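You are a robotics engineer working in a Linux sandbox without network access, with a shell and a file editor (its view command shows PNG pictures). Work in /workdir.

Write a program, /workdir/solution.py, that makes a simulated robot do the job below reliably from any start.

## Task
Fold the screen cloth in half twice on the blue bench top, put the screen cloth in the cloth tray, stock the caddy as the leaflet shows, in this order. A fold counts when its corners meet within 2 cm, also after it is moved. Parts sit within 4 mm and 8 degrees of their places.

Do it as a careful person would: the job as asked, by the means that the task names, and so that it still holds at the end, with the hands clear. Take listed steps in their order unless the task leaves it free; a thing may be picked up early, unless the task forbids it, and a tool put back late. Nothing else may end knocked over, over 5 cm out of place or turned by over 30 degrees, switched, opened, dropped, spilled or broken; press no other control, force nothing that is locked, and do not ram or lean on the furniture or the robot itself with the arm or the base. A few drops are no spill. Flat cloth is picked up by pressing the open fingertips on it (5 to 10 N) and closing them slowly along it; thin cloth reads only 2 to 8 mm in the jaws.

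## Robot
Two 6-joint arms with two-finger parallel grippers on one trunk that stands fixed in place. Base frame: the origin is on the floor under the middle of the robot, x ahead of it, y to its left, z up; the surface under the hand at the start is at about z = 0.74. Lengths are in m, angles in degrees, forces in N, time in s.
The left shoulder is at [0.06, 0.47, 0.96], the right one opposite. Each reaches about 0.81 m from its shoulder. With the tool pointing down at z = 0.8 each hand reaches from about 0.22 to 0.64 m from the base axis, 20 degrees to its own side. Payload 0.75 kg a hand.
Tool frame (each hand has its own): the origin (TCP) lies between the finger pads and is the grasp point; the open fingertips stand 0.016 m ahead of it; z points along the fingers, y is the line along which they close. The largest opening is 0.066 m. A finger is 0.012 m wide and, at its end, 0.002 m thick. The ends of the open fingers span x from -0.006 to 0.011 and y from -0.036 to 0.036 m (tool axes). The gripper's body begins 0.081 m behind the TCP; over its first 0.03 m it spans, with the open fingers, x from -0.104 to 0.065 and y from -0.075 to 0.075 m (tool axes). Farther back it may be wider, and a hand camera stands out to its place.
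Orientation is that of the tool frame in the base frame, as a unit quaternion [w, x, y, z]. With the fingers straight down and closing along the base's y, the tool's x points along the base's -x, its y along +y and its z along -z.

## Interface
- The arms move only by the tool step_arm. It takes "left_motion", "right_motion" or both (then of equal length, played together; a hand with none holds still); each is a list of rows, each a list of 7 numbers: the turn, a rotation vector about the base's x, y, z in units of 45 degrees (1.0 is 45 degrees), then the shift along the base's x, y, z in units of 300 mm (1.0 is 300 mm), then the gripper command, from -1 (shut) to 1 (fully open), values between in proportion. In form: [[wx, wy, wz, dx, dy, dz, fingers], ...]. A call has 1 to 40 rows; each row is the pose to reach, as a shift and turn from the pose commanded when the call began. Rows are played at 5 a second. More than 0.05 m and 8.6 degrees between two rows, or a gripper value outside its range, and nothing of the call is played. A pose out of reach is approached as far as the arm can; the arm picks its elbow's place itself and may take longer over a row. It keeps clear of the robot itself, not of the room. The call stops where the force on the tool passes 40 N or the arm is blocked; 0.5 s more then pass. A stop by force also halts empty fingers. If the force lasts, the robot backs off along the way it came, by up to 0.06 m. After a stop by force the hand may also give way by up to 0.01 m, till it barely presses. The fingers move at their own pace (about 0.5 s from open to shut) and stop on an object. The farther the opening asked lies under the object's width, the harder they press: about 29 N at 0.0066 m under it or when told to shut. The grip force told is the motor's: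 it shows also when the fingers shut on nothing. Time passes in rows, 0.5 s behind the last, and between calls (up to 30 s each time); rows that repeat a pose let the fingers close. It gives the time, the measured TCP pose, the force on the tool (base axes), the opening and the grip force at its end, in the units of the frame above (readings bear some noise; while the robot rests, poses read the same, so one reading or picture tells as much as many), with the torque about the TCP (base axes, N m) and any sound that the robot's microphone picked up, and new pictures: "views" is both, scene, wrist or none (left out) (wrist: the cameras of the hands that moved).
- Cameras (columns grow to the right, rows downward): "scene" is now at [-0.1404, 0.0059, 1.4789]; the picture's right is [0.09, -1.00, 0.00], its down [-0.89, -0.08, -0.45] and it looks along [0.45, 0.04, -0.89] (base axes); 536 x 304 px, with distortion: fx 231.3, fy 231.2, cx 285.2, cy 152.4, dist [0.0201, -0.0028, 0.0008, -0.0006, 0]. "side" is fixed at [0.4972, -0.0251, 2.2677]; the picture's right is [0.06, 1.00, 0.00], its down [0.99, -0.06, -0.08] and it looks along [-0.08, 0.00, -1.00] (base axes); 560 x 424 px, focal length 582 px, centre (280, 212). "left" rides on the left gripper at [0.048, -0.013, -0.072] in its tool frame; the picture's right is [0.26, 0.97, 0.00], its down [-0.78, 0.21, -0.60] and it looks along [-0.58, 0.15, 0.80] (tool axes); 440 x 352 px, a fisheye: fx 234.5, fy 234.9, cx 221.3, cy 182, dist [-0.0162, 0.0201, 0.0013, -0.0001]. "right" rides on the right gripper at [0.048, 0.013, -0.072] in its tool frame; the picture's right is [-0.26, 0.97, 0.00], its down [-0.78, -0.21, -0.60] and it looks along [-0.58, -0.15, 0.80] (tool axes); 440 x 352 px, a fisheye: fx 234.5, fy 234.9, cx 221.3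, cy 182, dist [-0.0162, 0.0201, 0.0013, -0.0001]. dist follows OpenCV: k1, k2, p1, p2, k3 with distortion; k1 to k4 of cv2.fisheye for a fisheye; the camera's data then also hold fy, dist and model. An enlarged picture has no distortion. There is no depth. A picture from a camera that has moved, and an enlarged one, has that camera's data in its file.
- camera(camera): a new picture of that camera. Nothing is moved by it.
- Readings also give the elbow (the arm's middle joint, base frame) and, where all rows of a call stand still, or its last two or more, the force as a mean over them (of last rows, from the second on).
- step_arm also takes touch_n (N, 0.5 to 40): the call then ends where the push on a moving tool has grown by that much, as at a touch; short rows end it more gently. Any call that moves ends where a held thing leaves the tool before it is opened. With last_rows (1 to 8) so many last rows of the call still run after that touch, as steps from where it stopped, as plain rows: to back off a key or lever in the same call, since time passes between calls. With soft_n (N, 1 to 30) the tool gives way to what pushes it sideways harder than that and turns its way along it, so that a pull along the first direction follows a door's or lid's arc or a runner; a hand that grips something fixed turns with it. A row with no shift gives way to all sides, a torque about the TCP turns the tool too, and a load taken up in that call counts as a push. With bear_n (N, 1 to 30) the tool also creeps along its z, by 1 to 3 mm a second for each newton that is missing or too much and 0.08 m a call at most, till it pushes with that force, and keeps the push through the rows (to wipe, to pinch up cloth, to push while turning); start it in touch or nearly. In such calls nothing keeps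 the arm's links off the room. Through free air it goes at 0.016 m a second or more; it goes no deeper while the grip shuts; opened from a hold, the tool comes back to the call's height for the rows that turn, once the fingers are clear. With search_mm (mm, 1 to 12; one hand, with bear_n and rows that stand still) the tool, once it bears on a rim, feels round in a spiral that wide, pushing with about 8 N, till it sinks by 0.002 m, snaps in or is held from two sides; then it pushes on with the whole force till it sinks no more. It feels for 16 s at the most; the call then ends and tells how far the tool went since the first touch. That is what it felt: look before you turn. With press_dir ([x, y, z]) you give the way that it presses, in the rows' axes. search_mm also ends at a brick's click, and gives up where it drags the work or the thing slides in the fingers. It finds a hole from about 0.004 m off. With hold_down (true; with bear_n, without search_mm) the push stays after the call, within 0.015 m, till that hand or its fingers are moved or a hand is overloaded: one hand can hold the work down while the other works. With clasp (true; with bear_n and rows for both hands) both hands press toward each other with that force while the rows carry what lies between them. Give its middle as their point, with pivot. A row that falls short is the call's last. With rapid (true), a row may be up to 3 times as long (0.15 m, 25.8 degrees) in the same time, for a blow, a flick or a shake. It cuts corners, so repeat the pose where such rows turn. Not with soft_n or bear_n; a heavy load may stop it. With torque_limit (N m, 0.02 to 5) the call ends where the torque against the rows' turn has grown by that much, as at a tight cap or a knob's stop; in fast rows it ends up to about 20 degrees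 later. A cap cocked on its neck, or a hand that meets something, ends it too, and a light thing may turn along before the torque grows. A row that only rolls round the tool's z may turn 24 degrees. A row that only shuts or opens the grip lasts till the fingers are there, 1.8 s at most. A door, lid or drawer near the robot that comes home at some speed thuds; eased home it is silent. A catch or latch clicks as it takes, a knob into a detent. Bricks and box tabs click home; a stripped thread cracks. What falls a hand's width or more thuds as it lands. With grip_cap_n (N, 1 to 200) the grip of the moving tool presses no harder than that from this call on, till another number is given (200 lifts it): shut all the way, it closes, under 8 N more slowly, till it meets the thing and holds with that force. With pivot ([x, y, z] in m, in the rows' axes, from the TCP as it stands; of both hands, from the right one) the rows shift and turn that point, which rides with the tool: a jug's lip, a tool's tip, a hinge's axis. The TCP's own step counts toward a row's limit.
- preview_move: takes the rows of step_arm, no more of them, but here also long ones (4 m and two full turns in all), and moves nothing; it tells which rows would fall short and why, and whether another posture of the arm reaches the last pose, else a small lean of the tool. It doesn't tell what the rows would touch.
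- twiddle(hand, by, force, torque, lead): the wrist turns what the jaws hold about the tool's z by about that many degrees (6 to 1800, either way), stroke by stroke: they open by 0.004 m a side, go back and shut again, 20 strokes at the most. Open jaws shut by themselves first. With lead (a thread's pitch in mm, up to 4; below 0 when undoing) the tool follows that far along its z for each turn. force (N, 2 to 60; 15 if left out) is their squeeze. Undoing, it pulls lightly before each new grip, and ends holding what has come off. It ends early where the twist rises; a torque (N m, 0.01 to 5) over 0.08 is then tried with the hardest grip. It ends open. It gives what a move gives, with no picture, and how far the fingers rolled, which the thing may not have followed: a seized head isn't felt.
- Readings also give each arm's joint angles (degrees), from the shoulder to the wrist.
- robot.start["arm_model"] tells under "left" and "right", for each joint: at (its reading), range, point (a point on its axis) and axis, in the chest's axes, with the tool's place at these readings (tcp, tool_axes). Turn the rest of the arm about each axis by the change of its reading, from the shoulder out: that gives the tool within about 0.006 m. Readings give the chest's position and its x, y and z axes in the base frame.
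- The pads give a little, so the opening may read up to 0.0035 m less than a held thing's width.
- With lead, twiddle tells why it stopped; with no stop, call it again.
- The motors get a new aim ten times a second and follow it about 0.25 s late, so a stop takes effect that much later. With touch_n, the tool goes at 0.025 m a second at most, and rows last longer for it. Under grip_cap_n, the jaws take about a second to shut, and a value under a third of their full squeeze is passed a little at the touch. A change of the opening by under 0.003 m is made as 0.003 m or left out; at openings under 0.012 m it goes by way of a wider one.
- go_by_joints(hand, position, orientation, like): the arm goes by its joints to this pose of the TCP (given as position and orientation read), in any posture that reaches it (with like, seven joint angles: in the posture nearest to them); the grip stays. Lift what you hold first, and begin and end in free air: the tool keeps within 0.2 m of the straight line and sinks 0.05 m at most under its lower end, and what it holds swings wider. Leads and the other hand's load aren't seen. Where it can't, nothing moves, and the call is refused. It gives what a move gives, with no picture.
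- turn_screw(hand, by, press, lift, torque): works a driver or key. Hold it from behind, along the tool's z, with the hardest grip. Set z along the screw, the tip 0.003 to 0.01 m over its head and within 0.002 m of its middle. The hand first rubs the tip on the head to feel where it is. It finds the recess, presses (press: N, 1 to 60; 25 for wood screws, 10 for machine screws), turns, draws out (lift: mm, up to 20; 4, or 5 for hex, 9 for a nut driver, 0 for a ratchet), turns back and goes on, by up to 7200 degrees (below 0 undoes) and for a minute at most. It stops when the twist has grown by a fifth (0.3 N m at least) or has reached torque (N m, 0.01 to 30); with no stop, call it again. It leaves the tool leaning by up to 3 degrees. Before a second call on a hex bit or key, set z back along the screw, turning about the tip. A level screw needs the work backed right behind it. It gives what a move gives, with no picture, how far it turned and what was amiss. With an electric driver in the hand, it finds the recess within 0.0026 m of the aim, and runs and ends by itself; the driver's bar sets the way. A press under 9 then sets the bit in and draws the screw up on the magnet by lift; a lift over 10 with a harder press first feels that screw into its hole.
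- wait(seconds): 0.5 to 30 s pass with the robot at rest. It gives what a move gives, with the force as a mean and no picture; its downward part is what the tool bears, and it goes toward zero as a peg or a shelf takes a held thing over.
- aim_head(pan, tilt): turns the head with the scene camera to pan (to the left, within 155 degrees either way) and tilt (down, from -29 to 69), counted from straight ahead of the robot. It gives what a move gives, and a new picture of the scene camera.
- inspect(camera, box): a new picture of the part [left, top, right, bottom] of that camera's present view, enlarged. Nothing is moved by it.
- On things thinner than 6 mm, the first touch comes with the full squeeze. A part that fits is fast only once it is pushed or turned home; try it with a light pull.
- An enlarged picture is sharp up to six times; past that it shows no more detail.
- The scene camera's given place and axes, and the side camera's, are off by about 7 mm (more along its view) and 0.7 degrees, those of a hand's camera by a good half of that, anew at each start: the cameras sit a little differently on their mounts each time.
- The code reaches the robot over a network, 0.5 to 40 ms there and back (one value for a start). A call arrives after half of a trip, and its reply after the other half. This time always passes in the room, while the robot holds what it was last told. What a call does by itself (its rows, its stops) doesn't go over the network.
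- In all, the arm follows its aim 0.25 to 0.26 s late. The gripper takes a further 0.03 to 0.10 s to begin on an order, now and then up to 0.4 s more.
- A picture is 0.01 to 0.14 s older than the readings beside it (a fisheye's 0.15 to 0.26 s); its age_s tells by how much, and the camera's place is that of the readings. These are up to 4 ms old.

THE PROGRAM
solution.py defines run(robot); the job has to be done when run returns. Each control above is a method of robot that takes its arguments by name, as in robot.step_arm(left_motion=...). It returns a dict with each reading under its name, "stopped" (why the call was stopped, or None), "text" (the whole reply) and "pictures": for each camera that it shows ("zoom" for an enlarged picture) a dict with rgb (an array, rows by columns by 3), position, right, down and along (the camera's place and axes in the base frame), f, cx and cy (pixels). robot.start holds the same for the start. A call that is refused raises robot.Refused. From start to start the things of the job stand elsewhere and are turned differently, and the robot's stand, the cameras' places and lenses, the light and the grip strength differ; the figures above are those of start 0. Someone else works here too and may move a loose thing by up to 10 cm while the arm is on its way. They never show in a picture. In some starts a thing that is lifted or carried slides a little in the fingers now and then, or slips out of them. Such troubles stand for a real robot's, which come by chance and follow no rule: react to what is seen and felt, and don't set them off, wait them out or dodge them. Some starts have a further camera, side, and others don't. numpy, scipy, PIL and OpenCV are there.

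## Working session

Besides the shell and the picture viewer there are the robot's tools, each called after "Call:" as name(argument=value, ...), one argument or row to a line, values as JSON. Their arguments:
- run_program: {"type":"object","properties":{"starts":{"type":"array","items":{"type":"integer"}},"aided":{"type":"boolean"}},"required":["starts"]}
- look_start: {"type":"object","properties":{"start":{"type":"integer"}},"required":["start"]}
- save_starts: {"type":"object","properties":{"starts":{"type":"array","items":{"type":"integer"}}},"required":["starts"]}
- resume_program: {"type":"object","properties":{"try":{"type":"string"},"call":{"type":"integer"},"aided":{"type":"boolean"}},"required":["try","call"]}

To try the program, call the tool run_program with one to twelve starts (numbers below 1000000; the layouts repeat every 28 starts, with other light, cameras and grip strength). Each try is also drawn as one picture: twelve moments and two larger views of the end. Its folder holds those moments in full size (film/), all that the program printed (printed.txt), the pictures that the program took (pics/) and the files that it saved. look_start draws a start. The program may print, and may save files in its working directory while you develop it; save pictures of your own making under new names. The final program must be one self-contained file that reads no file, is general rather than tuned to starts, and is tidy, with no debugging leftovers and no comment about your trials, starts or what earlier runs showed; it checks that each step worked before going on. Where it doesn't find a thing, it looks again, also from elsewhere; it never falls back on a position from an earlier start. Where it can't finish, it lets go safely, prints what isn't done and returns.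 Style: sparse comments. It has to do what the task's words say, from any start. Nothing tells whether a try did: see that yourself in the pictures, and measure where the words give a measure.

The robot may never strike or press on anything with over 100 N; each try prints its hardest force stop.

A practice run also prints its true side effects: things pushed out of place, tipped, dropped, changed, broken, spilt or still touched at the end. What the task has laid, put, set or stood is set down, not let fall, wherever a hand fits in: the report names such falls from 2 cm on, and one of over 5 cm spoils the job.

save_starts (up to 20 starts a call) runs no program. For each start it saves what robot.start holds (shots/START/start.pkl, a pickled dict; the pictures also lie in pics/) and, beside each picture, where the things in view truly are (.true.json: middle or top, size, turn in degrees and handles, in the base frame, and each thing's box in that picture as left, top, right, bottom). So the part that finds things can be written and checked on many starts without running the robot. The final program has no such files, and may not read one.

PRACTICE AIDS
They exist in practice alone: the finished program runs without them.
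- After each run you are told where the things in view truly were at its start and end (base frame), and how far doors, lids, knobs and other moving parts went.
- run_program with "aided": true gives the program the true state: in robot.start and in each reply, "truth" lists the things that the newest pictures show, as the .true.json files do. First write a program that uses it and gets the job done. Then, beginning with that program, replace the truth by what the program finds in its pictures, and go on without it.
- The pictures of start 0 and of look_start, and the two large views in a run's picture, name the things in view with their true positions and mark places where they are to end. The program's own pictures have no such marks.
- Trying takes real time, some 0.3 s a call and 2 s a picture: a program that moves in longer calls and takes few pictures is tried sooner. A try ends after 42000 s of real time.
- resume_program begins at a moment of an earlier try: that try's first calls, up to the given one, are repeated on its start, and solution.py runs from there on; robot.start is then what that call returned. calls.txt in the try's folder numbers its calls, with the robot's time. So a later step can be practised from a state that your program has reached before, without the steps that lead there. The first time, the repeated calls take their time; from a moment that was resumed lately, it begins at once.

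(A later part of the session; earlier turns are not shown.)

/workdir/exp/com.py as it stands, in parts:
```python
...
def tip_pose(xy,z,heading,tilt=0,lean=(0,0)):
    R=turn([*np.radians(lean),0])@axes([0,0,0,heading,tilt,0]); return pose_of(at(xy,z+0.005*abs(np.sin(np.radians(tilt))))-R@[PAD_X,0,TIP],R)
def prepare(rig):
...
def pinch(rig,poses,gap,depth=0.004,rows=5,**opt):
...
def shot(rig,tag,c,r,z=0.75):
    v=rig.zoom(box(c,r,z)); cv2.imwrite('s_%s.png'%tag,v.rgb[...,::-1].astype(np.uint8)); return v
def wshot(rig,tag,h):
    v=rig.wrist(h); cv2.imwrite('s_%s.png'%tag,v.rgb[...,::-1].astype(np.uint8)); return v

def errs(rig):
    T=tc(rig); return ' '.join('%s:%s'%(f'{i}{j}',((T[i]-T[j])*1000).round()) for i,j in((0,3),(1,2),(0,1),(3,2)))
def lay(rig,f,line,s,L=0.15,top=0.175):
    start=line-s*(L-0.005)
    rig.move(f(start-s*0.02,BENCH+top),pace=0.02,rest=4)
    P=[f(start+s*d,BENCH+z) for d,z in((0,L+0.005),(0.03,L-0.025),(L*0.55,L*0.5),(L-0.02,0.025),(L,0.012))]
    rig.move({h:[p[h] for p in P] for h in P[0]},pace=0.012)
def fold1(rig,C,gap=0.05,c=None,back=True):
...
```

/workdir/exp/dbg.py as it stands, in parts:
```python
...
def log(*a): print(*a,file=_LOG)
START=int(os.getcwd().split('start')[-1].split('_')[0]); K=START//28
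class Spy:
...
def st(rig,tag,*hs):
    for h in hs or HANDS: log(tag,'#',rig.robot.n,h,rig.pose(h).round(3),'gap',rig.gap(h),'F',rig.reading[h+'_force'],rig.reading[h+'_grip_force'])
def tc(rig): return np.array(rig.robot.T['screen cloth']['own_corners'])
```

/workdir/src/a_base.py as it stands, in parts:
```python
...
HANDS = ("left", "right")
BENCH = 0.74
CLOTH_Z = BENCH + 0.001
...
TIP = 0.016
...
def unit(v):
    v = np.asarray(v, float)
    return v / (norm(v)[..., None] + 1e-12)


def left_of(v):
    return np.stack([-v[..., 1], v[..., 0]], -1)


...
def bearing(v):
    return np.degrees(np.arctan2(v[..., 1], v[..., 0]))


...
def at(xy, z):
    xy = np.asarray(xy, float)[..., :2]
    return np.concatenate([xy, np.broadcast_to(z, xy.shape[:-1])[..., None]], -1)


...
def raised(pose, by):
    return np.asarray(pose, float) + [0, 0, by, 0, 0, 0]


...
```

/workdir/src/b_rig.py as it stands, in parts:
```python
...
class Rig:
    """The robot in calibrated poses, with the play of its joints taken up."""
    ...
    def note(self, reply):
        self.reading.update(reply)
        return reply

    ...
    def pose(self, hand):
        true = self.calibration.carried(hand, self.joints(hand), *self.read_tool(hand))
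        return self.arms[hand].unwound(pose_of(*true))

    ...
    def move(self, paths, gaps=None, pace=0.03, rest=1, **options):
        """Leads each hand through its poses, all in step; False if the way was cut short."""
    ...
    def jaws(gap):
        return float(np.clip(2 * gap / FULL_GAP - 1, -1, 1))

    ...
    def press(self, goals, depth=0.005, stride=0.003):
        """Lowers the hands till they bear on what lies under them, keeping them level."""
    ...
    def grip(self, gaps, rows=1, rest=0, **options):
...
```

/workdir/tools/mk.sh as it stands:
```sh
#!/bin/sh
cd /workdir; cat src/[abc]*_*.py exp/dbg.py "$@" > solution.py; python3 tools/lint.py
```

```bash
cd /workdir; cat src/c_see.py exp/dbg.py exp/com.py exp/e11.py
```

```text
FINGER_RIM = np.array([[0.0108, 0.0068, 0.005], [0.0082, 0.0005, TIP], [-0.0023, 0.0, TIP], [-0.0062, 0.001, 0.005]])


def find_tips(views):
    """The outer corners of the two open fingertips: tool points and their pixels."""
    view = views[-1]
    (p, R), (c, C) = view.read_tool, view.given
    light = blur(np.log(np.max([v.rgb.max(2) for v in views], axis=0) + 20), 0.7)
    shifts = np.stack(np.meshgrid(*[np.arange(-24, 24.1, 0.5)] * 2), -1).reshape(-1, 2)
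    tips, pixels = [], []
    for side in (-1, 1):
        rim = (FINGER_RIM + [0, view.gap / 2, 0]) * [1, side, 1]
        rim_pixels = view.centre + view.f * view.bend((p + rim @ R.T - c) @ C)
        score = 0
        for a, b in zip(rim_pixels[:-1], rim_pixels[1:]):
            out = left_of(unit(b - a)) * -np.sign(cross2(b - a, rim_pixels.mean(0) - a))
            line = np.linspace(a, b, 10)[1:-1] + shifts[:, None]
            score = score + np.minimum(sample(light, line + 1.2 * out) - sample(light, line - 1.2 * out), 0.8).mean(1)
        if score.max() < 0.8:
            return None
        tips.append(rim[1])
        pixels.append(rim_pixels[1] + shifts[score.argmax()])
    return np.array(tips), np.array(pixels)


def yellow(rgb):
    r, g, b = np.moveaxis(rgb, -1, 0)
    return (g - b > 0.2 * g + 12) & (g > 0.64 * r) & (g < 1.08 * r) & (r > 0.42 * np.percentile(r, 97))


def blue(rgb):
    r, g, b = np.moveaxis(rgb, -1, 0)
    return (b - r > 0.3 * b + 6) & (b > 1.1 * g) & (g > 1.1 * r)


def largest(mask):
    count, labels, stats, _ = cv2.connectedComponentsWithStats(mask.astype(np.uint8))
    return labels == 1 + stats[1:, cv2.CC_STAT_AREA].argmax() if count > 1 else np.zeros_like(mask, bool)


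def cloth_rim(view, mask=None):
    """Pixels where the cloth borders on the bench, and their outward directions."""
    rgb = blur(view.rgb, 0.8)
    mask = largest(yellow(rgb)) if mask is None else mask
    contours = cv2.findContours(mask.astype(np.uint8), cv2.RETR_EXTERNAL, cv2.CHAIN_APPROX_NONE)[0]
    if not contours:
        return np.zeros((0, 2)), np.zeros((0, 2))
    rim = gaussian_filter1d(max(contours, key=len)[:, 0].astype(float), 1.5, axis=0, mode="wrap")
    out = left_of(unit(np.roll(rim, -3, 0) - np.roll(rim, 3, 0)))
    steps = np.arange(-4, 4.1, 0.25)
    across = sample(rgb[..., 0] - rgb[..., 2], rim[:, None] + out[:, None] * steps[:, None])
    inner, outer = across[:, :4].mean(1, keepdims=True), across[:, -4:].mean(1, keepdims=True)
    share = np.clip((across - outer) / np.maximum(inner - outer, 1), 0, 1).mean(1)
    good = (sample(blue(rgb).astype(np.float32), rim + 4 * out) > 0.9) & view.shows(rim, 6)
    return (rim + out * (8.25 * share - 4.125)[:, None])[good], out[good]


def rim_on_bench(view, pixels, out):
    points = view.ground(pixels, CLOTH_Z)
    along = unit(view.ground(pixels + left_of(out), CLOTH_Z) - points)
    normals = left_of(along)
    return points, normals * np.sign((normals * (view.ground(pixels + out, CLOTH_Z) - points)).sum(1))[:, None]


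def match_rim(rig, view, scene):
    """Ties a hand camera to the scene camera by the cloth's rim; False if they do not agree."""
    calibration = rig.calibration
    scene_pixels, scene_out = cloth_rim(scene)
    pixels, out = cloth_rim(view)
    if min(len(pixels), len(scene_pixels)) < 60:
        return False
    known, known_normals = rim_on_bench(calibration.place(scene), scene_pixels, scene_out)
    keep = np.linspace(0, len(pixels) - 1, 60).astype(int)
    pixels, out = pixels[keep], out[keep]
    tree = cKDTree(np.c_[known, 0.04 * known_normals])
    before = calibration.x.copy(), list(calibration.terms)
    for reach, spread in ((0.06, 0.02), (0.025, 0.008), (0.012, 0.003)):
        points, normals = rim_on_bench(calibration.place(view), pixels, out)
        distance, nearest = tree.query(np.c_[points, 0.04 * normals])
        good = distance < reach
        if good.sum() < 20:
            calibration.x, calibration.terms = before
            return False
        calibration.terms = list(before[1])
        calibration.add_shared(view, pixels[good], scene, scene_pixels[nearest[good]], CLOTH_Z, spread,
                               known_normals[nearest[good]])
        calibration.solve(2)
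    calibration.place(scene)
    return True


def quad_corners(points, normals):
    """Corners, anticlockwise, of the four-sided rim; None if a side is missing."""
    if len(points) < 40:
        return None
    angle = np.degrees(np.angle(np.exp(4j * np.radians(bearing(normals))).sum())) / 4
    sides = []
    for out in toward(angle + np.array([0, 90, 180, 270])):
        side = points[normals @ out > 0.85]
        if len(side) < 8:
            return None
        sides.append((out, side[np.abs(side @ out - np.median(side @ out)) < 0.02]))
    corners = []
    for pair in zip(sides, sides[1:] + sides[:1]):
        corner = sum(out * np.median(side @ out) for out, side in pair)
        for _ in range(2):
            lines = []
            for out, side in pair:
                if len(side) < 5:
                    return None
                far = norm(side - corner)
                near = side[far < max(0.07, 2.5 * far.min())].astype(np.float32)
                dx, dy, x, y = cv2.fitLine(near if len(near) > 4 else side.astype(np.float32), cv2.DIST_L1, 0, 1e-4, 1e-3)[:, 0]
                lines.append(([-dy, dx], dx * y - dy * x))
            corner = np.linalg.lstsq(*map(np.array, zip(*lines)), rcond=None)[0]
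        corners.append(corner)
    return np.array(corners, float)


import os,time,pickle
np.set_printoptions(precision=4,suppress=True,linewidth=200)
_LOG=open('log.txt','w',buffering=1)
def log(*a): print(*a,file=_LOG)
START=int(os.getcwd().split('start')[-1].split('_')[0]); K=START//28
class Spy:
    def __init__(s,rb): s.rb=rb; s.start=rb.start; s.Refused=rb.Refused; s.T={t['name']:t for t in rb.start.get('truth',[])}; s.T0=dict(s.T); s.n=0
    def __getattr__(s,n):
        def f(**k):
            r=getattr(s.rb,n)(**k); s.n+=1
            for t in r.get('truth',[]) or []: s.T[t['name']]=t
            if r.get('stopped'): log('STOP call',s.n,r['stopped'])
            return r
        return f
def st(rig,tag,*hs):
    for h in hs or HANDS: log(tag,'#',rig.robot.n,h,rig.pose(h).round(3),'gap',rig.gap(h),'F',rig.reading[h+'_force'],rig.reading[h+'_grip_force'])
def tc(rig): return np.array(rig.robot.T['screen cloth']['own_corners'])
PARK={'left':np.array([0.35,0.52,1.04,0,0,0]),'right':np.array([0.32,-0.6,1.04,0,0,0])}
def box(c,r,z=0.74): return at(np.asarray(c)[:2]+np.array([[r,r],[r,-r],[-r,r],[-r,-r]]),z)
def corners_now(rig,scene):
    rig.calibration.place(scene); return quad_corners(*rim_on_bench(scene,*cloth_rim(scene)))
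def tip_pose(xy,z,heading,tilt=0,lean=(0,0)):
    R=turn([*np.radians(lean),0])@axes([0,0,0,heading,tilt,0]); return pose_of(at(xy,z+0.005*abs(np.sin(np.radians(tilt))))-R@[PAD_X,0,TIP],R)
def prepare(rig):
    rig.move(PARK,{h:FULL_GAP for h in HANDS},pace=0.04); rig.aim_head(0,50)
    c=np.array(rig.robot.T0['screen cloth']['centre'][:2]); scene=rig.zoom(box(c,0.19)); V={h:[] for h in HANDS}
    for side,z,tw in((0.17,0.97,-25),(0.15,0.90,30)):
        g={}
        for h,s in(('left',1),('right',-1)):
            a=rig.arms[h]; xy=np.array([c[0]-0.08,c[1]+s*side]); d=xy-a.shoulder[:2]; xy=a.shoulder[:2]+unit(d)*min(norm(d),0.55)
            g[h]=np.array([*xy,z,bearing(c-xy)+s*tw,0,0])
        rig.move(g,rest=3,pace=0.04)
        for h in HANDS: V[h].append(rig.wrist(h))
    for h in HANDS:
        rig.calibration.add_tips(V[h][-1],*find_tips(V[h]))
        for v in V[h]: log(h,match_rim(rig,v,scene))
    C=corners_now(rig,scene); T=tc(rig)[:,:2]
    log('corner err',np.array([C[norm(C-t).argmin()]-t for t in T]).ravel()*1000)
    return scene,np.array([C[norm(C-t).argmin()] for t in T])
def pinch(rig,poses,gap,depth=0.004,rows=5,**opt):
    rig.move({h:raised(p,0.03) for h,p in poses.items()},{h:gap for h in poses})
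    rig.move({h:raised(p,0.016) for h,p in poses.items()},pace=0.012)
    rig.move({h:raised(p,0.007) for h,p in poses.items()},pace=0.012)
    rig.press(poses,depth); st(rig,'bear',*poses)
    for i in range(3):
        if not rig.grip({h:0.0 for h in poses},rows=rows,rest=2,grip_cap_n=20)['stopped']: break
        rows=1; rig.press(poses,depth)
    st(rig,'shut',*poses)
def shot(rig,tag,c,r,z=0.75):
    v=rig.zoom(box(c,r,z)); cv2.imwrite('s_%s.png'%tag,v.rgb[...,::-1].astype(np.uint8)); return v
def wshot(rig,tag,h):
    v=rig.wrist(h); cv2.imwrite('s_%s.png'%tag,v.rgb[...,::-1].astype(np.uint8)); return v

def errs(rig):
    T=tc(rig); return ' '.join('%s:%s'%(f'{i}{j}',((T[i]-T[j])*1000).round()) for i,j in((0,3),(1,2),(0,1),(3,2)))
def lay(rig,f,line,s,L=0.15,top=0.175):
    start=line-s*(L-0.005)
    rig.move(f(start-s*0.02,BENCH+top),pace=0.02,rest=4)
    P=[f(start+s*d,BENCH+z) for d,z in((0,L+0.005),(0.03,L-0.025),(L*0.55,L*0.5),(L-0.02,0.025),(L,0.012))]
    rig.move({h:[p[h] for p in P] for h in P[0]},pace=0.012)
def fold1(rig,C,gap=0.05,c=None,back=True):
    Lm,Rm=(C[0]+C[3])/2,(C[1]+C[2])/2; e=unit(Rm-Lm); s=left_of(e); mid=(Lm+Rm)/2; span=norm(Rm-Lm)-2*0.018
    def both(mid,z): return {h:tip_pose(mid+e*sg*span/2,z,bearing(-e*sg)) for h,sg in(('left',-1),('right',1))}
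    P=both(mid,CLOTH_Z); rig.move({h:raised(p,0.13) for h,p in P.items()})
    pinch(rig,P,gap,rows=6)
    rig.move(both(mid,BENCH+0.175),pace=0.015); st(rig,'lift')
    d=-s if back else s
    lay(rig,both,c+d*0.075,d)
    rig.grip({h:gap for h in HANDS},rows=3,grip_cap_n=200)
    rig.move({h:raised(rig.pose(h),0.14) for h in HANDS})
    shot(rig,'c',c,0.17); print('fold1',errs(rig))
def run(robot):
    rng=np.random.default_rng(START); h='left'
    rig=Rig(Spy(robot)); t0=time.time()
    scene,C=prepare(rig); D=(C-tc(rig)[:,:2]).mean(0)
    if K>=4: C=C+unit(C[3]-C[0])*-0.010
    fold1(rig,C,c=np.array([0.40,0.04]),back=False)
    rig.move({'right':[rig.pose('right')+[0,-0.2,0.1,0,0,0],PARK['right']]},pace=0.04)
    for it in range(10 if K<2 else 5):
        T=tc(rig); Q=T[:,:2]+D; A,B=(Q[0]+Q[3])/2,(Q[1]+Q[2])/2; u=unit(B-A); v=left_of(u)
        if K<2:
            gap=0.064; depth=rng.choice([0.002,0.006,0.012]); rows=int(rng.choice([1,8,20])); tl=rng.choice([0,0,12]); ins=rng.choice([0.010,0.02,0.04])
            pt=max(((Q[0]+Q[1])/2,(Q[3]+Q[2])/2),key=lambda p:p@v)+v*ins+u*rng.uniform(-0.03,0.03)
            P={h:tip_pose(pt,CLOTH_Z+0.002,bearing(v),tl)}
            rig.move({h:raised(P[h],0.04)},{h:gap}); rig.move({h:raised(P[h],0.007)},pace=0.012); rig.press(P,depth); fz=rig.reading['left_force'][2]; e=rig.pose(h)-P[h]
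            rig.grip({h:0.014},rows=rows,rest=1); g1=rig.gap(h); shot(rig,'l%d'%it,pt,0.09); mv=((tc(rig)-T)[:,:2]@u*1000).round()
            rig.grip({h:gap},rows=rows,rest=1); rig.move({h:raised(P[h],0.04)},pace=0.012); rig.zoom(box(pt,0.17)); back=((tc(rig)-T)[:,:2]@u*1000).round()
            log('R d',depth,'rows',rows,'tl',tl,'ins',ins,'Fz',fz,'z %.1f roll %.1f'%(e[2]*1000,e[5]),'g',g1,'mv',mv[[0,1]],mv[[3,2]],'back',back)
        else:
            gap=0.05; depth=0.005; ro=[0,2,4,2,6][it] if K<4 else [0,1,2,0,1][it]; k=[0.5,0.2,0.8,0.35,0.65][it]
            top,low=Q[0]+(Q[1]-Q[0])*k,Q[3]+(Q[2]-Q[3])*k; edge=min(top,low,key=lambda p:p@v); stag=(top-low)@v
            pt=edge+v*(gap/2+(-0.006 if K<4 else 0.005))
            p=tip_pose(pt,CLOTH_Z+0.002,bearing(u)); p[5]=ro; P={h:p}
            rig.move({h:raised(p,0.08)},{h:gap}); pinch(rig,P,gap,depth,6); g1=rig.gap(h); e=rig.pose(h)-p; fz=rig.reading['left_force'][2]
            rig.move({h:raised(p,0.035)},pace=0.012); g2=rig.gap(h); shot(rig,'l%d'%it,pt,0.07); wshot(rig,'w%d'%it,h)
            log('R ro',ro,'stag %.0f'%(stag*1000),'low side',(axes(p)[:,1]*-np.sign(axes(p)[2,1]))[:2]@v,'Fz',fz,'z %.1f roll %.1f'%(e[2]*1000,e[5]),'g',g1,g2)
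            rig.move({h:raised(p,0.005)},pace=0.012); rig.press(P,0.002); rig.grip({h:gap},rows=4,grip_cap_n=200)
            rig.move({h:raised(p,0.05)},pace=0.012); rig.zoom(box(pt,0.17))
    print(time.time()-t0)
```

```bash
cd /workdir; cat exp/e7.py; cat tools/tab2.py; python3 tools/tab2.py | head -40; ls runs | tail -12
```

```text
def errs(rig):
    T=tc(rig); return ' '.join('%s:%s'%(f'{i}{j}',((T[i]-T[j])*1000).round()) for i,j in((0,3),(1,2),(0,1),(3,2)))
def lay(rig,f,line,s,L=0.15,top=0.175):
    """f(xy,z) -> poses; ends with the fingertips at line, moving along s."""
    start=line-s*(L-0.005)
    rig.move(f(start-s*0.02,BENCH+top),pace=0.02,rest=4)
    P=[f(start+s*d,BENCH+z) for d,z in((0,L+0.005),(0.03,L-0.025),(L*0.55,L*0.5),(L-0.02,0.025),(L,0.012))]
    rig.move({h:[p[h] for p in P] for h in P[0]},pace=0.012)
def run(robot):
    t1,rot,mode,g2=[(0,0,'one',0.04),(12,0,'one',0.064),(25,0,'two',0.04),(0,-90,'two',0.04),(12,-90,'two',0.05),(25,-60,'one',0.05)][K]
    rig=Rig(Spy(robot)); t0=time.time(); gap=0.044
    scene,C=prepare(rig); D=(C-tc(rig)[:,:2]).mean(0)
    Lm,Rm=(C[0]+C[3])/2,(C[1]+C[2])/2; e=unit(Rm-Lm); s=left_of(e); mid=(Lm+Rm)/2; span=norm(Rm-Lm)-2*0.018
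    def both(mid,z,e=e,span=span,tl=t1,flip=0): return {h:tip_pose(mid+e*sg*span/2,z,bearing(-e*sg)+flip,tl*(-1 if flip else 1)) for h,sg in(('left',-1),('right',1))}
    P=both(mid,CLOTH_Z); rig.move({h:raised(p,0.13) for h,p in P.items()})
    pinch(rig,P,gap); shot(rig,'a',mid,0.18); log(tc(rig)-np.array(rig.robot.T0['screen cloth']['own_corners']))
    rig.move(both(mid,0.78),pace=0.012); st(rig,'lift')
    rig.move(both(mid,BENCH+0.175),pace=0.02); shot(rig,'b',mid,0.19,0.82); log(tc(rig))
    e2=spun(e,rot); s2=left_of(e2); c=np.array([0.41,0.03])
    if rot: rig.move({h:[both(c,BENCH+0.175,spun(e,a))[h] for a in np.linspace(0,rot,6)] for h in HANDS},pace=0.02)
    lay(rig,lambda m,z:both(m,z,e2),c+s2*0.075,s2); st(rig,'end')
    rig.grip({h:gap for h in HANDS},rows=3)
    rig.move({h:raised(rig.pose(h),0.14) for h in HANDS}); rig.move(PARK,pace=0.04)
    shot(rig,'c',c,0.17); log(tc(rig)); print(K,'fold1',errs(rig))
    T=tc(rig)[:,:2]+D; A,B=(T[0]+T[3])/2,(T[1]+T[2])/2; u=unit(B-A); v=left_of(u)
    if v@s2<0: v=-v
    mid=(A+B)/2+v*0.072
    if mode=='one':
        hd=bearing(v); hd=hd if abs(wrap(hd+45))<90 else hd+180
        f=lambda m,z:{'left':tip_pose(m,z,hd)}
    else:
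        w=v if v@[1,-1]>0 and rot else (-v if rot else (-v if v[0]>0 else v))
        f=lambda m,z:both(m,z,w,0.11,17,180)
    P=f(mid,CLOTH_Z+0.002); rig.move({h:raised(p,0.13) for h,p in P.items()}); st(rig,'over',*P)
    pinch(rig,P,g2); shot(rig,'d',mid,0.18); log(tc(rig))
    rig.move(f(mid,0.78),pace=0.012); st(rig,'lift',*P)
    rig.move(f(mid,BENCH+0.175),pace=0.02); shot(rig,'e',mid,0.19,0.82); log(tc(rig))
    if u@[1,1]<0: u=-u
    lay(rig,f,mid+u*0.075,u); st(rig,'end',*P)
    rig.grip({h:gap for h in P},rows=3)
    rig.move({h:raised(rig.pose(h),0.14) for h in P}); rig.move(PARK,pace=0.04)
    shot(rig,'f',mid,0.13); log(tc(rig)); print('fold2',errs(rig),round(time.time()-t0))
import json,glob,numpy as np
np.set_printoptions(precision=2,suppress=True,linewidth=200)
def truth(s):
    T={}
    for f in glob.glob(f'/workdir/shots/{s}/pics/*.true.json'):
        d=json.load(open(f)); d=d if isinstance(d,list) else d.get('things',d.get('truth'))
        for t in d: T[t['name']]=t
    return T
if __name__=='__main__':
  for s in range(28):
    T=truth(s); C=np.array(T['screen cloth']['own_corners'])[:,:2]; c=C.mean(0)
    L=(C[0]+C[3])/2; R=(C[1]+C[2])/2; e=(R-L)/np.linalg.norm(R-L); L=L+e*.016; R=R-e*.016
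    P=[(np.linalg.norm(np.array(t['centre'][:2])-R),n) for n,t in T.items() if n.split()[-1] in('bottle','spray','tube','blower','brush','torch','tub')]
    b=T['blue bench top']; bc=b.get('centre',b.get('top')); g=lambda n:(lambda t:t.get('centre',t.get('top',[0,0])))(T.get(n,{})); tr=g('cloth tray inside'); ca=g('cleaning caddy')
    ymax=max(t['centre'][1] for n,t in T.items() if n.split()[-1] in('bottle','spray','tube','blower','brush','torch','tub'))
    print(s,'c',c,'yaw %3.0f'%(np.degrees(np.arctan2(e[1],e[0]))+90),'reach L %.2f R %.2f'%(np.linalg.norm(L-[.06,.47]),np.linalg.norm(R-[.06,-.47])),'part %.3f'%min(P)[0],'ymax %.2f'%ymax,'edge %.2f'%(bc[0]-.345),'tray',np.array(tr[:2]),'caddy',np.array(ca[:2]))
0 c [0.46 0.05] yaw   1 reach L 0.49 R 0.56 part 0.074 ymax -0.14 edge 0.24 tray [0.43 0.36] caddy [ 0.56 -0.33]
1 c [0.45 0.07] yaw   9 reach L 0.46 R 0.58 part 0.123 ymax -0.14 edge 0.24 tray [0.43 0.36] caddy [ 0.59 -0.25]
2 c [ 0.48 -0.01] yaw   8 reach L 0.53 R 0.55 part 0.142 ymax -0.21 edge 0.24 tray [0.43 0.31] caddy [ 0.58 -0.28]
3 c [0.46 0.02] yaw   2 reach L 0.51 R 0.54 part 0.147 ymax -0.21 edge 0.24 tray [0.43 0.31] caddy [ 0.55 -0.33]
4 c [0.41 0.16] yaw   4 reach L 0.38 R 0.62 part 0.091 ymax -0.03 edge 0.19 tray [0.39 0.46] caddy [ 0.47 -0.24]
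5 c [ 0.52 -0.01] yaw   1 reach L 0.58 R 0.57 part 0.070 ymax -0.20 edge 0.29 tray [0.48 0.31] caddy [ 0.6  -0.39]
6 c [0.44 0.12] yaw   2 reach L 0.44 R 0.60 part 0.080 ymax -0.07 edge 0.24 tray [0.43 0.41] caddy [ 0.52 -0.25]
7 c [0.42 0.01] yaw   8 reach L 0.47 R 0.52 part 0.125 ymax -0.19 edge 0.19 tray [0.39 0.31] caddy [ 0.49 -0.4 ]
8 c [0.48 0.1 ] yaw  -1 reach L 0.49 R 0.61 part 0.077 ymax -0.09 edge 0.24 tray [0.43 0.41] caddy [ 0.58 -0.25]
9 c [0.48 0.06] yaw  -3 reach L 0.51 R 0.58 part 0.137 ymax -0.11 edge 0.24 tray [0.43 0.36] caddy [ 0.51 -0.41]
10 c [0.43 0.12] yaw  10 reach L 0.41 R 0.60 part 0.118 ymax -0.04 edge 0.24 tray [0.43 0.41] caddy [ 0.55 -0.3 ]
11 c [0.39 0.2 ] yaw   4 reach L 0.35 R 0.64 part 0.193 ymax -0.01 edge 0.19 tray [0.39 0.51] caddy [ 0.42 -0.05]
12 c [0.35 0.15] yaw   3 reach L 0.34 R 0.57 part 0.067 ymax -0.04 edge 0.19 tray [0.39 0.46] caddy [ 0.51 -0.13]
13 c [0.43 0.15] yaw  13 reach L 0.39 R 0.63 part 0.154 ymax -0.08 edge 0.19 tray [0.39 0.46] caddy [ 0.47 -0.17]
14 c [0.37 0.15] yaw  11 reach L 0.34 R 0.60 part 0.076 ymax -0.01 edge 0.19 tray [0.39 0.46] caddy [ 0.51 -0.21]
15 c [0.47 0.06] yaw   3 reach L 0.49 R 0.57 part 0.130 ymax -0.14 edge 0.24 tray [0.43 0.36] caddy [ 0.58 -0.28]
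16 c [0.41 0.09] yaw   5 reach L 0.42 R 0.56 part 0.072 ymax -0.10 edge 0.24 tray [0.43 0.41] caddy [ 0.53 -0.37]
17 c [0.4  0.07] yaw  -1 reach L 0.43 R 0.53 part 0.094 ymax -0.14 edge 0.19 tray [0.39 0.36] caddy [ 0.52 -0.41]
18 c [0.49 0.11] yaw   2 reach L 0.48 R 0.62 part 0.106 ymax -0.11 edge 0.24 tray [0.43 0.41] caddy [ 0.57 -0.26]
19 c [0.41 0.12] yaw   6 reach L 0.40 R 0.58 part 0.110 ymax -0.10 edge 0.24 tray [0.43 0.41] caddy [ 0.55 -0.31]
20 c [0.37 0.07] yaw  -1 reach L 0.41 R 0.51 part 0.105 ymax -0.15 edge 0.19 tray [0.39 0.36] caddy [ 0.47 -0.26]
21 c [0.41 0.21] yaw   6 reach L 0.36 R 0.66 part 0.096 ymax -0.01 edge 0.19 tray [0.39 0.51] caddy [ 0.53 -0.12]
22 c [0.41 0.01] yaw   1 reach L 0.48 R 0.50 part 0.084 ymax -0.19 edge 0.24 tray [0.43 0.31] caddy [ 0.58 -0.28]
23 c [0.46 0.1 ] yaw   4 reach L 0.46 R 0.60 part 0.102 ymax -0.08 edge 0.24 tray [0.43 0.41] caddy [ 0.56 -0.22]
24 c [0.42 0.12] yaw   7 reach L 0.41 R 0.59 part 0.091 ymax -0.08 edge 0.24 tray [0.43 0.41] caddy [ 0.52 -0.22]
25 c [0.44 0.02] yaw   0 reach L 0.49 R 0.52 part 0.109 ymax -0.15 edge 0.19 tray [0.39 0.36] caddy [ 0.48 -0.25]
26 c [0.48 0.06] yaw   4 reach L 0.50 R 0.59 part 0.129 ymax -0.11 edge 0.29 tray [0.48 0.36] caddy [ 0.6  -0.38]
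27 c [0.39 0.07] yaw  11 reach L 0.41 R 0.54 part 0.142 ymax -0.17 edge 0.19 tray [0.39 0.36] caddy [ 0.49 -0.27]
015_start106
015_start134
015_start162
015_start22
015_start50
015_start78
016_start106
016_start134
016_start162
016_start22
016_start50
016_start78
```

```bash
cd /workdir; cat > exp/e12.py <<'EOF'
def sweep(rig,h,out,gap,share,roll,rows=8):
    axis=at(left_of(out),0); M=[]
    for k in np.r_[np.linspace(0,1,rows+1)[1:],1,1]:
        w=axis*np.radians(roll)*k; d=at(-out*share*gap/2*k,0)-np.cross(w,[0,0,-TIP])
        M.append([*(w/(np.pi/4)).tolist(),*(d/0.3).tolist(),rig.jaws(gap*(1-k))])
    rig.arms[h].order=0.0
    return rig.note(rig.robot.step_arm(**{h+'_motion':M},grip_cap_n=20))
def run(robot):
    gap,r0,r1,share=[(.045,2.5,2.5,1),(.045,2.5,8,1),(.045,2.5,8,0),(.045,0,0,1),(.045,5,8,1),(.06,2,6,.5)][K%6]
    rig=Rig(Spy(robot)); t0=time.time()
    scene,C=prepare(rig); D=(C-tc(rig)[:,:2]).mean(0); c=np.array([0.40,0.04 if START%28==22 else 0.08])
    fold1(rig,C+unit(C[3]-C[0])*0.003,c=c,back=True)
    Q=tc(rig)[:,:2]+D; A,B=(Q[0]+Q[3])/2,(Q[1]+Q[2])/2; u=unit(B-A); v=left_of(u); mid=(A+B)/2
    edge=max((Q[0]+Q[1])/2,(Q[3]+Q[2])/2,key=lambda p:p@v)
    pa=tip_pose(mid+v*((edge-mid)@v+0.006-gap/2),CLOTH_Z+0.001,bearing(u)); pa[5]=-r0
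    pb=tip_pose(mid-v*(0.148-0.016),CLOTH_Z+0.002,bearing(v),33)
    rig.move({'right':raised(pb,0.1)-np.r_[v*0.08,0,0,0,0]},{'right':0.05})
    P={'left':pa}
    rig.move({'left':raised(pa,0.1)},{'left':gap}); rig.move({'left':raised(pa,0.016)},pace=0.02); rig.move({'left':raised(pa,0.007)},pace=0.012)
    rig.press(P,0.005); st(rig,'bear','left'); log('err',rig.pose('left')-pa); wshot(rig,'a','left')
    if sweep(rig,'left',v,gap,share,r1-r0)['stopped']: rig.grip({'left':0},rest=2)
    st(rig,'shut','left'); wshot(rig,'b','left')
    pinch(rig,{'right':pb},0.05,rows=6)
    P={h:rig.pose(h) for h in HANDS}; P['left'][5]=-8
    def f(m,z): return {h:p+np.r_[m-mid,z-BENCH,0,0,0] for h,p in P.items()}
    rig.move(f(mid,BENCH+0.05),pace=0.012); shot(rig,'d',mid-v*0.07,0.15); wshot(rig,'e','left')
    rig.move(f(mid,BENCH+0.175),pace=0.015); st(rig,'lift'); shot(rig,'f',mid-v*0.07,0.15,0.82); log(tc(rig)); g=[rig.gap(h) for h in HANDS]
    lay(rig,f,mid+u*0.075,u); st(rig,'end')
    rig.grip({'left':0.03,'right':0.05},rows=3,grip_cap_n=200)
    rig.move({h:raised(rig.pose(h),0.14) for h in P}); rig.move({'left':rig.pose('left')+[0,0.2,0.05,0,0,0],'right':rig.pose('right')+[0,-0.2,0.05,0,0,0]},pace=0.04)
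    shot(rig,'g',mid-v*0.07,0.13); log(tc(rig)); print('fold2',g,errs(rig),round(time.time()-t0))
EOF
tools/mk.sh exp/com.py exp/e12.py
```

```text
(no output)
```

Call:
run_program(
  starts=[22,50,78,106,134,162],
  aided=true,
)

```text
start 22: the program ran to its end; ended at 93 s after 61 calls; force stops 0; side effects: none; picture: runs/017_start22/film.png
truly, at the start (base frame, m): screen cloth middle [0.412, 0.011, 0.741], its own corners [[0.261, 0.159, 0.741], [0.263, -0.139, 0.741], [0.562, -0.132, 0.742], [0.558, 0.157, 0.741]], 99% lying open; blue bench top top [0.585, -0.025, 0.74], turned -90.0 degrees; cloth tray inside top [0.435, 0.31, 0.744], turned -90.0 degrees; cleaning caddy middle [0.577, -0.285, 0.754], turned -97.0 degrees; solvent bottle middle [0.511, -0.472, 0.793], turned 170.0 degrees; screen spray middle [0.366, -0.189, 0.794], turned -3.0 degrees; finger cot tube middle [0.316, -0.332, 0.775], turned 171.0 degrees; air blower middle [0.382, -0.337, 0.794], turned 148.0 degrees; swab tube middle [0.463, -0.348, 0.783], turned 85.0 degrees; lens brush middle [0.312, -0.475, 0.78], turned 7.0 degrees; inspection torch middle [0.297, -0.263, 0.782], turned -175.0 degrees; sticker tub middle [0.367, -0.267, 0.769], turned 161.0 degrees; cloth tray middle [0.435, 0.31, 0.752], turned -90.0 degrees
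truly, at the end (base frame, m): screen cloth middle [0.384, 0.028, 0.751], its own corners [[0.467, 0.041, 0.741], [0.452, 0.02, 0.741], [0.45, -0.019, 0.741], [0.466, 0.066, 0.741]], 30% lying open; blue bench top top [0.585, -0.025, 0.74], turned -90.0 degrees; cloth tray inside top [0.435, 0.31, 0.744], turned -90.0 degrees; cleaning caddy middle [0.577, -0.285, 0.754], turned -97.0 degrees; solvent bottle middle [0.511, -0.472, 0.793], turned 170.0 degrees; screen spray middle [0.366, -0.189, 0.794], turned -3.0 degrees; finger cot tube middle [0.316, -0.332, 0.775], turned 171.0 degrees; air blower middle [0.382, -0.337, 0.794], turned 148.0 degrees; swab tube middle [0.463, -0.348, 0.783], turned 85.0 degrees; lens brush middle [0.312, -0.475, 0.78], turned 7.0 degrees; inspection torch middle [0.297, -0.263, 0.782], turned -175.0 degrees; sticker tub middle [0.367, -0.267, 0.769], turned 161.0 degrees; cloth tray middle [0.435, 0.31, 0.752], turned -90.0 degrees
fold1 03:[-3.  4. -1.] 12:[ 0.  0. -2.] 01:[ -3. 299.   0.] 32:[  0. 295.  -1.]
fold2 [0.0031, 0.0] 03:[  1. -25.   0.] 12:[ 2. 39.  0.] 01:[15. 21.  0.] 32:[16. 85.  0.] 265

start 50: the program ran to its end; ended at 90 s after 58 calls; force stops 0; side effects: none; picture: runs/017_start50/film.png
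truly, at the start (base frame, m): screen cloth middle [0.412, 0.011, 0.741], its own corners [[0.261, 0.159, 0.741], [0.263, -0.139, 0.741], [0.562, -0.132, 0.742], [0.558, 0.157, 0.741]], 99% lying open; blue bench top top [0.585, -0.025, 0.74], turned -90.0 degrees; cloth tray inside top [0.435, 0.31, 0.744], turned -90.0 degrees; cleaning caddy middle [0.577, -0.285, 0.754], turned -97.0 degrees; solvent bottle middle [0.511, -0.472, 0.793], turned 170.0 degrees; screen spray middle [0.366, -0.189, 0.794], turned -3.0 degrees; finger cot tube middle [0.316, -0.332, 0.775], turned 171.0 degrees; air blower middle [0.382, -0.337, 0.794], turned 148.0 degrees; swab tube middle [0.463, -0.348, 0.783], turned 85.0 degrees; lens brush middle [0.312, -0.475, 0.78], turned 7.0 degrees; inspection torch middle [0.297, -0.263, 0.782], turned -175.0 degrees; sticker tub middle [0.367, -0.267, 0.769], turned 161.0 degrees; cloth tray middle [0.435, 0.31, 0.752], turned -90.0 degrees; leaflet middle [0.811, -0.232, 0.873], turned -87.0 degrees
truly, at the end (base frame, m): screen cloth middle [0.399, 0.023, 0.756], its own corners [[0.465, 0.043, 0.741], [0.471, -0.039, 0.742], [0.466, -0.069, 0.741], [0.455, 0.077, 0.741]], 24% lying open; blue bench top top [0.585, -0.025, 0.74], turned -90.0 degrees; cloth tray inside top [0.435, 0.31, 0.744], turned -90.0 degrees; cleaning caddy middle [0.577, -0.285, 0.754], turned -97.0 degrees; solvent bottle middle [0.511, -0.472, 0.793], turned 170.0 degrees; screen spray middle [0.366, -0.189, 0.794], turned -3.0 degrees; finger cot tube middle [0.316, -0.332, 0.775], turned 171.0 degrees; air blower middle [0.382, -0.337, 0.794], turned 148.0 degrees; swab tube middle [0.463, -0.348, 0.783], turned 85.0 degrees; lens brush middle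 [0.312, -0.475, 0.78], turned 7.0 degrees; inspection torch middle [0.297, -0.263, 0.782], turned -175.0 degrees; sticker tub middle [0.367, -0.267, 0.769], turned 161.0 degrees; cloth tray middle [0.435, 0.31, 0.752], turned -90.0 degrees
fold1 03:[-3.  4. -1.] 12:[ 0.  1. -2.] 01:[ -3. 299.   0.] 32:[  0. 296.  -1.]
fold2 [0.0034, 0.0] 03:[ 10. -34.   0.] 12:[ 5. 30.  1.] 01:[-6. 82. -1.] 32:[-11. 146.   0.] 228

start 78: the program ran to its end; ended at 84 s after 53 calls; force stops 0; side effects: none; picture: runs/017_start78/film.png
truly, at the start (base frame, m): screen cloth middle [0.412, 0.011, 0.741], its own corners [[0.261, 0.159, 0.741], [0.263, -0.139, 0.741], [0.562, -0.132, 0.742], [0.558, 0.157, 0.741]], 99% lying open; blue bench top top [0.585, -0.025, 0.74], turned -90.0 degrees; cloth tray inside top [0.435, 0.31, 0.744], turned -90.0 degrees; cleaning caddy middle [0.577, -0.285, 0.754], turned -97.0 degrees; solvent bottle middle [0.511, -0.472, 0.793], turned 170.0 degrees; screen spray middle [0.366, -0.189, 0.794], turned -3.0 degrees; finger cot tube middle [0.316, -0.332, 0.775], turned 171.0 degrees; air blower middle [0.382, -0.337, 0.794], turned 148.0 degrees; swab tube middle [0.463, -0.348, 0.783], turned 85.0 degrees; lens brush middle [0.312, -0.475, 0.78], turned 7.0 degrees; inspection torch middle [0.297, -0.263, 0.782], turned -175.0 degrees; sticker tub middle [0.367, -0.267, 0.769], turned 161.0 degrees; cloth tray middle [0.435, 0.31, 0.752], turned -90.0 degrees
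truly, at the end (base frame, m): screen cloth middle [0.421, 0.034, 0.753], its own corners [[0.52, 0.08, 0.755], [0.5, -0.008, 0.742], [0.489, -0.063, 0.741], [0.515, 0.065, 0.76]], 32% lying open; blue bench top top [0.585, -0.025, 0.74], turned -90.0 degrees; cloth tray inside top [0.435, 0.31, 0.744], turned -90.0 degrees; cleaning caddy middle [0.577, -0.285, 0.754], turned -97.0 degrees; solvent bottle middle [0.511, -0.472, 0.793], turned 170.0 degrees; screen spray middle [0.366, -0.189, 0.794], turned -3.0 degrees; finger cot tube middle [0.316, -0.332, 0.775], turned 171.0 degrees; air blower middle [0.382, -0.337, 0.794], turned 148.0 degrees; swab tube middle [0.463, -0.348, 0.783], turned 85.0 degrees; lens brush middle [0.312, -0.475, 0.78], turned 7.0 degrees; inspection torch middle [0.297, -0.263, 0.782], turned -175.0 degrees; sticker tub middle [0.367, -0.267, 0.769], turned 161.0 degrees; cloth tray middle [0.435, 0.31, 0.752], turned -90.0 degrees
fold1 03:[-7.  3.  0.] 12:[-5.  0. -1.] 01:[  3. 299.   0.] 32:[  5. 296.  -1.]
fold2 [0.0028, 0.0] 03:[ 5. 15. -5.] 12:[11. 55.  1.] 01:[20. 88. 13.] 32:[ 26. 128.  19.] 201

start 106: the program ran to its end; ended at 104 s after 58 calls; force stops 0; side effects: none; picture: runs/017_start106/film.png
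truly, at the start (base frame, m): screen cloth middle [0.412, 0.011, 0.741], its own corners [[0.261, 0.159, 0.741], [0.263, -0.139, 0.741], [0.562, -0.132, 0.742], [0.558, 0.157, 0.741]], 99% lying open; blue bench top top [0.585, -0.025, 0.74], turned -90.0 degrees; cloth tray inside top [0.435, 0.31, 0.744], turned -90.0 degrees; cleaning caddy middle [0.577, -0.285, 0.754], turned -97.0 degrees; solvent bottle middle [0.511, -0.472, 0.793], turned 170.0 degrees; screen spray middle [0.366, -0.189, 0.794], turned -3.0 degrees; finger cot tube middle [0.316, -0.332, 0.775], turned 171.0 degrees; air blower middle [0.382, -0.336, 0.794], turned 148.0 degrees; swab tube middle [0.463, -0.348, 0.783], turned 85.0 degrees; lens brush middle [0.313, -0.475, 0.78], turned 7.0 degrees; inspection torch middle [0.297, -0.263, 0.782], turned -175.0 degrees; sticker tub middle [0.367, -0.267, 0.769], turned 161.0 degrees; cloth tray middle [0.435, 0.31, 0.752], turned -90.0 degrees
truly, at the end (base frame, m): screen cloth middle [0.423, 0.05, 0.751], its own corners [[0.449, 0.182, 0.743], [0.46, -0.092, 0.758], [0.473, 0.079, 0.772], [0.434, 0.063, 0.743]], 31% lying open; blue bench top top [0.585, -0.025, 0.74], turned -90.0 degrees; cloth tray inside top [0.435, 0.31, 0.744], turned -90.0 degrees; cleaning caddy middle [0.577, -0.285, 0.754], turned -97.0 degrees; solvent bottle middle [0.511, -0.472, 0.793], turned 170.0 degrees; screen spray middle [0.366, -0.189, 0.794], turned -3.0 degrees; finger cot tube middle [0.316, -0.332, 0.775], turned 171.0 degrees; air blower middle [0.382, -0.336, 0.794], turned 148.0 degrees; swab tube middle [0.463, -0.348, 0.783], turned 85.0 degrees; lens brush middle [0.313, -0.475, 0.78], turned 7.0 degrees; inspection torch middle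 [0.297, -0.263, 0.782], turned -175.0 degrees; sticker tub middle [0.367, -0.267, 0.769], turned 161.0 degrees; cloth tray middle [0.435, 0.31, 0.752], turned -90.0 degrees
fold1 03:[-5.  3.  0.] 12:[-4.  0. -1.] 01:[ -1. 299.   0.] 32:[  0. 296.  -1.]
fold2 [0.0023, 0.0] 03:[ 15. 119.   0.] 12:[ -13. -171.  -14.] 01:[-11. 274. -15.] 32:[-39. -16. -29.] 280

start 134: the program ran to its end; ended at 88 s after 56 calls; force stops 0; side effects: none; picture: runs/017_start134/film.png
truly, at the start (base frame, m): screen cloth middle [0.412, 0.011, 0.741], its own corners [[0.261, 0.159, 0.741], [0.263, -0.139, 0.741], [0.562, -0.132, 0.742], [0.558, 0.157, 0.741]], 99% lying open; blue bench top top [0.585, -0.025, 0.74], turned -90.0 degrees; cloth tray inside top [0.435, 0.31, 0.744], turned -90.0 degrees; cleaning caddy middle [0.577, -0.285, 0.754], turned -97.0 degrees; solvent bottle middle [0.511, -0.472, 0.793], turned 170.0 degrees; screen spray middle [0.366, -0.189, 0.794], turned -3.0 degrees; finger cot tube middle [0.316, -0.332, 0.775], turned 171.0 degrees; air blower middle [0.382, -0.336, 0.794], turned 148.0 degrees; swab tube middle [0.463, -0.348, 0.783], turned 85.0 degrees; lens brush middle [0.313, -0.475, 0.78], turned 7.0 degrees; inspection torch middle [0.297, -0.263, 0.782], turned -175.0 degrees; sticker tub middle [0.367, -0.267, 0.769], turned 161.0 degrees; cloth tray middle [0.435, 0.31, 0.752], turned -90.0 degrees
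truly, at the end (base frame, m): screen cloth middle [0.357, 0.009, 0.75], its own corners [[0.421, 0.046, 0.742], [0.419, 0.05, 0.741], [0.436, 0.014, 0.75], [0.425, 0.089, 0.741]], 29% lying open; blue bench top top [0.585, -0.025, 0.74], turned -90.0 degrees; cloth tray inside top [0.435, 0.31, 0.744], turned -90.0 degrees; cleaning caddy middle [0.577, -0.285, 0.754], turned -97.0 degrees; solvent bottle middle [0.511, -0.472, 0.793], turned 170.0 degrees; screen spray middle [0.366, -0.189, 0.794], turned -3.0 degrees; finger cot tube middle [0.316, -0.332, 0.775], turned 171.0 degrees; air blower middle [0.382, -0.336, 0.794], turned 148.0 degrees; swab tube middle [0.463, -0.348, 0.783], turned 85.0 degrees; lens brush middle [0.313, -0.475, 0.78], turned 7.0 degrees; inspection torch middle [0.297, -0.263, 0.782], turned -175.0 degrees; sticker tub middle [0.367, -0.267, 0.769], turned 161.0 degrees; cloth tray middle [0.435, 0.31, 0.752], turned -90.0 degrees
fold1 03:[ 1.  0. -2.] 12:[ 0. -5. -2.] 01:[-12. 298.   0.] 32:[-13. 293.   0.]
fold2 [0.0023, 0.002] 03:[ -4. -43.   1.] 12:[-17.  36.  -9.] 01:[ 2. -4.  1.] 32:[-11.  75.  -9.] 248

start 162: the program ran to its end; ended at 96 s after 52 calls; force stops 0; side effects: none; picture: runs/017_start162/film.png
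truly, at the start (base frame, m): screen cloth middle [0.412, 0.011, 0.741], its own corners [[0.261, 0.159, 0.741], [0.263, -0.139, 0.741], [0.562, -0.132, 0.742], [0.558, 0.157, 0.741]], 99% lying open; blue bench top top [0.585, -0.025, 0.74], turned -90.0 degrees; cloth tray inside top [0.435, 0.31, 0.744], turned -90.0 degrees; cleaning caddy middle [0.577, -0.285, 0.754], turned -97.0 degrees; solvent bottle middle [0.511, -0.472, 0.793], turned 170.0 degrees; screen spray middle [0.366, -0.189, 0.794], turned -3.0 degrees; finger cot tube middle [0.316, -0.332, 0.775], turned 171.0 degrees; air blower middle [0.382, -0.337, 0.794], turned 148.0 degrees; swab tube middle [0.463, -0.348, 0.783], turned 85.0 degrees; lens brush middle [0.312, -0.475, 0.78], turned 7.0 degrees; inspection torch middle [0.297, -0.263, 0.782], turned -175.0 degrees; sticker tub middle [0.367, -0.267, 0.769], turned 161.0 degrees; cloth tray middle [0.435, 0.31, 0.752], turned -90.0 degrees
truly, at the end (base frame, m): screen cloth middle [0.398, 0.03, 0.755], its own corners [[0.46, 0.053, 0.741], [0.423, 0.045, 0.748], [0.482, -0.023, 0.742], [0.448, 0.073, 0.741]], 23% lying open; blue bench top top [0.585, -0.025, 0.74], turned -90.0 degrees; cloth tray inside top [0.435, 0.31, 0.744], turned -90.0 degrees; cleaning caddy middle [0.577, -0.285, 0.754], turned -97.0 degrees; solvent bottle middle [0.511, -0.472, 0.793], turned 170.0 degrees; screen spray middle [0.366, -0.189, 0.794], turned -3.0 degrees; finger cot tube middle [0.316, -0.332, 0.775], turned 171.0 degrees; air blower middle [0.382, -0.337, 0.794], turned 148.0 degrees; swab tube middle [0.463, -0.348, 0.783], turned 85.0 degrees; lens brush middle [0.312, -0.475, 0.78], turned 7.0 degrees; inspection torch middle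 [0.297, -0.263, 0.782], turned -175.0 degrees; sticker tub middle [0.367, -0.267, 0.769], turned 161.0 degrees; cloth tray middle [0.435, 0.31, 0.752], turned -90.0 degrees
fold1 03:[-3.  3. -1.] 12:[-6.  0. -2.] 01:[ -3. 299.   0.] 32:[ -6. 296.  -1.]
fold2 [0.0032, 0.0] 03:[ 12. -20.   0.] 12:[-59.  68.   6.] 01:[37.  8. -7.] 32:[-34.  96.  -1.] 249
```

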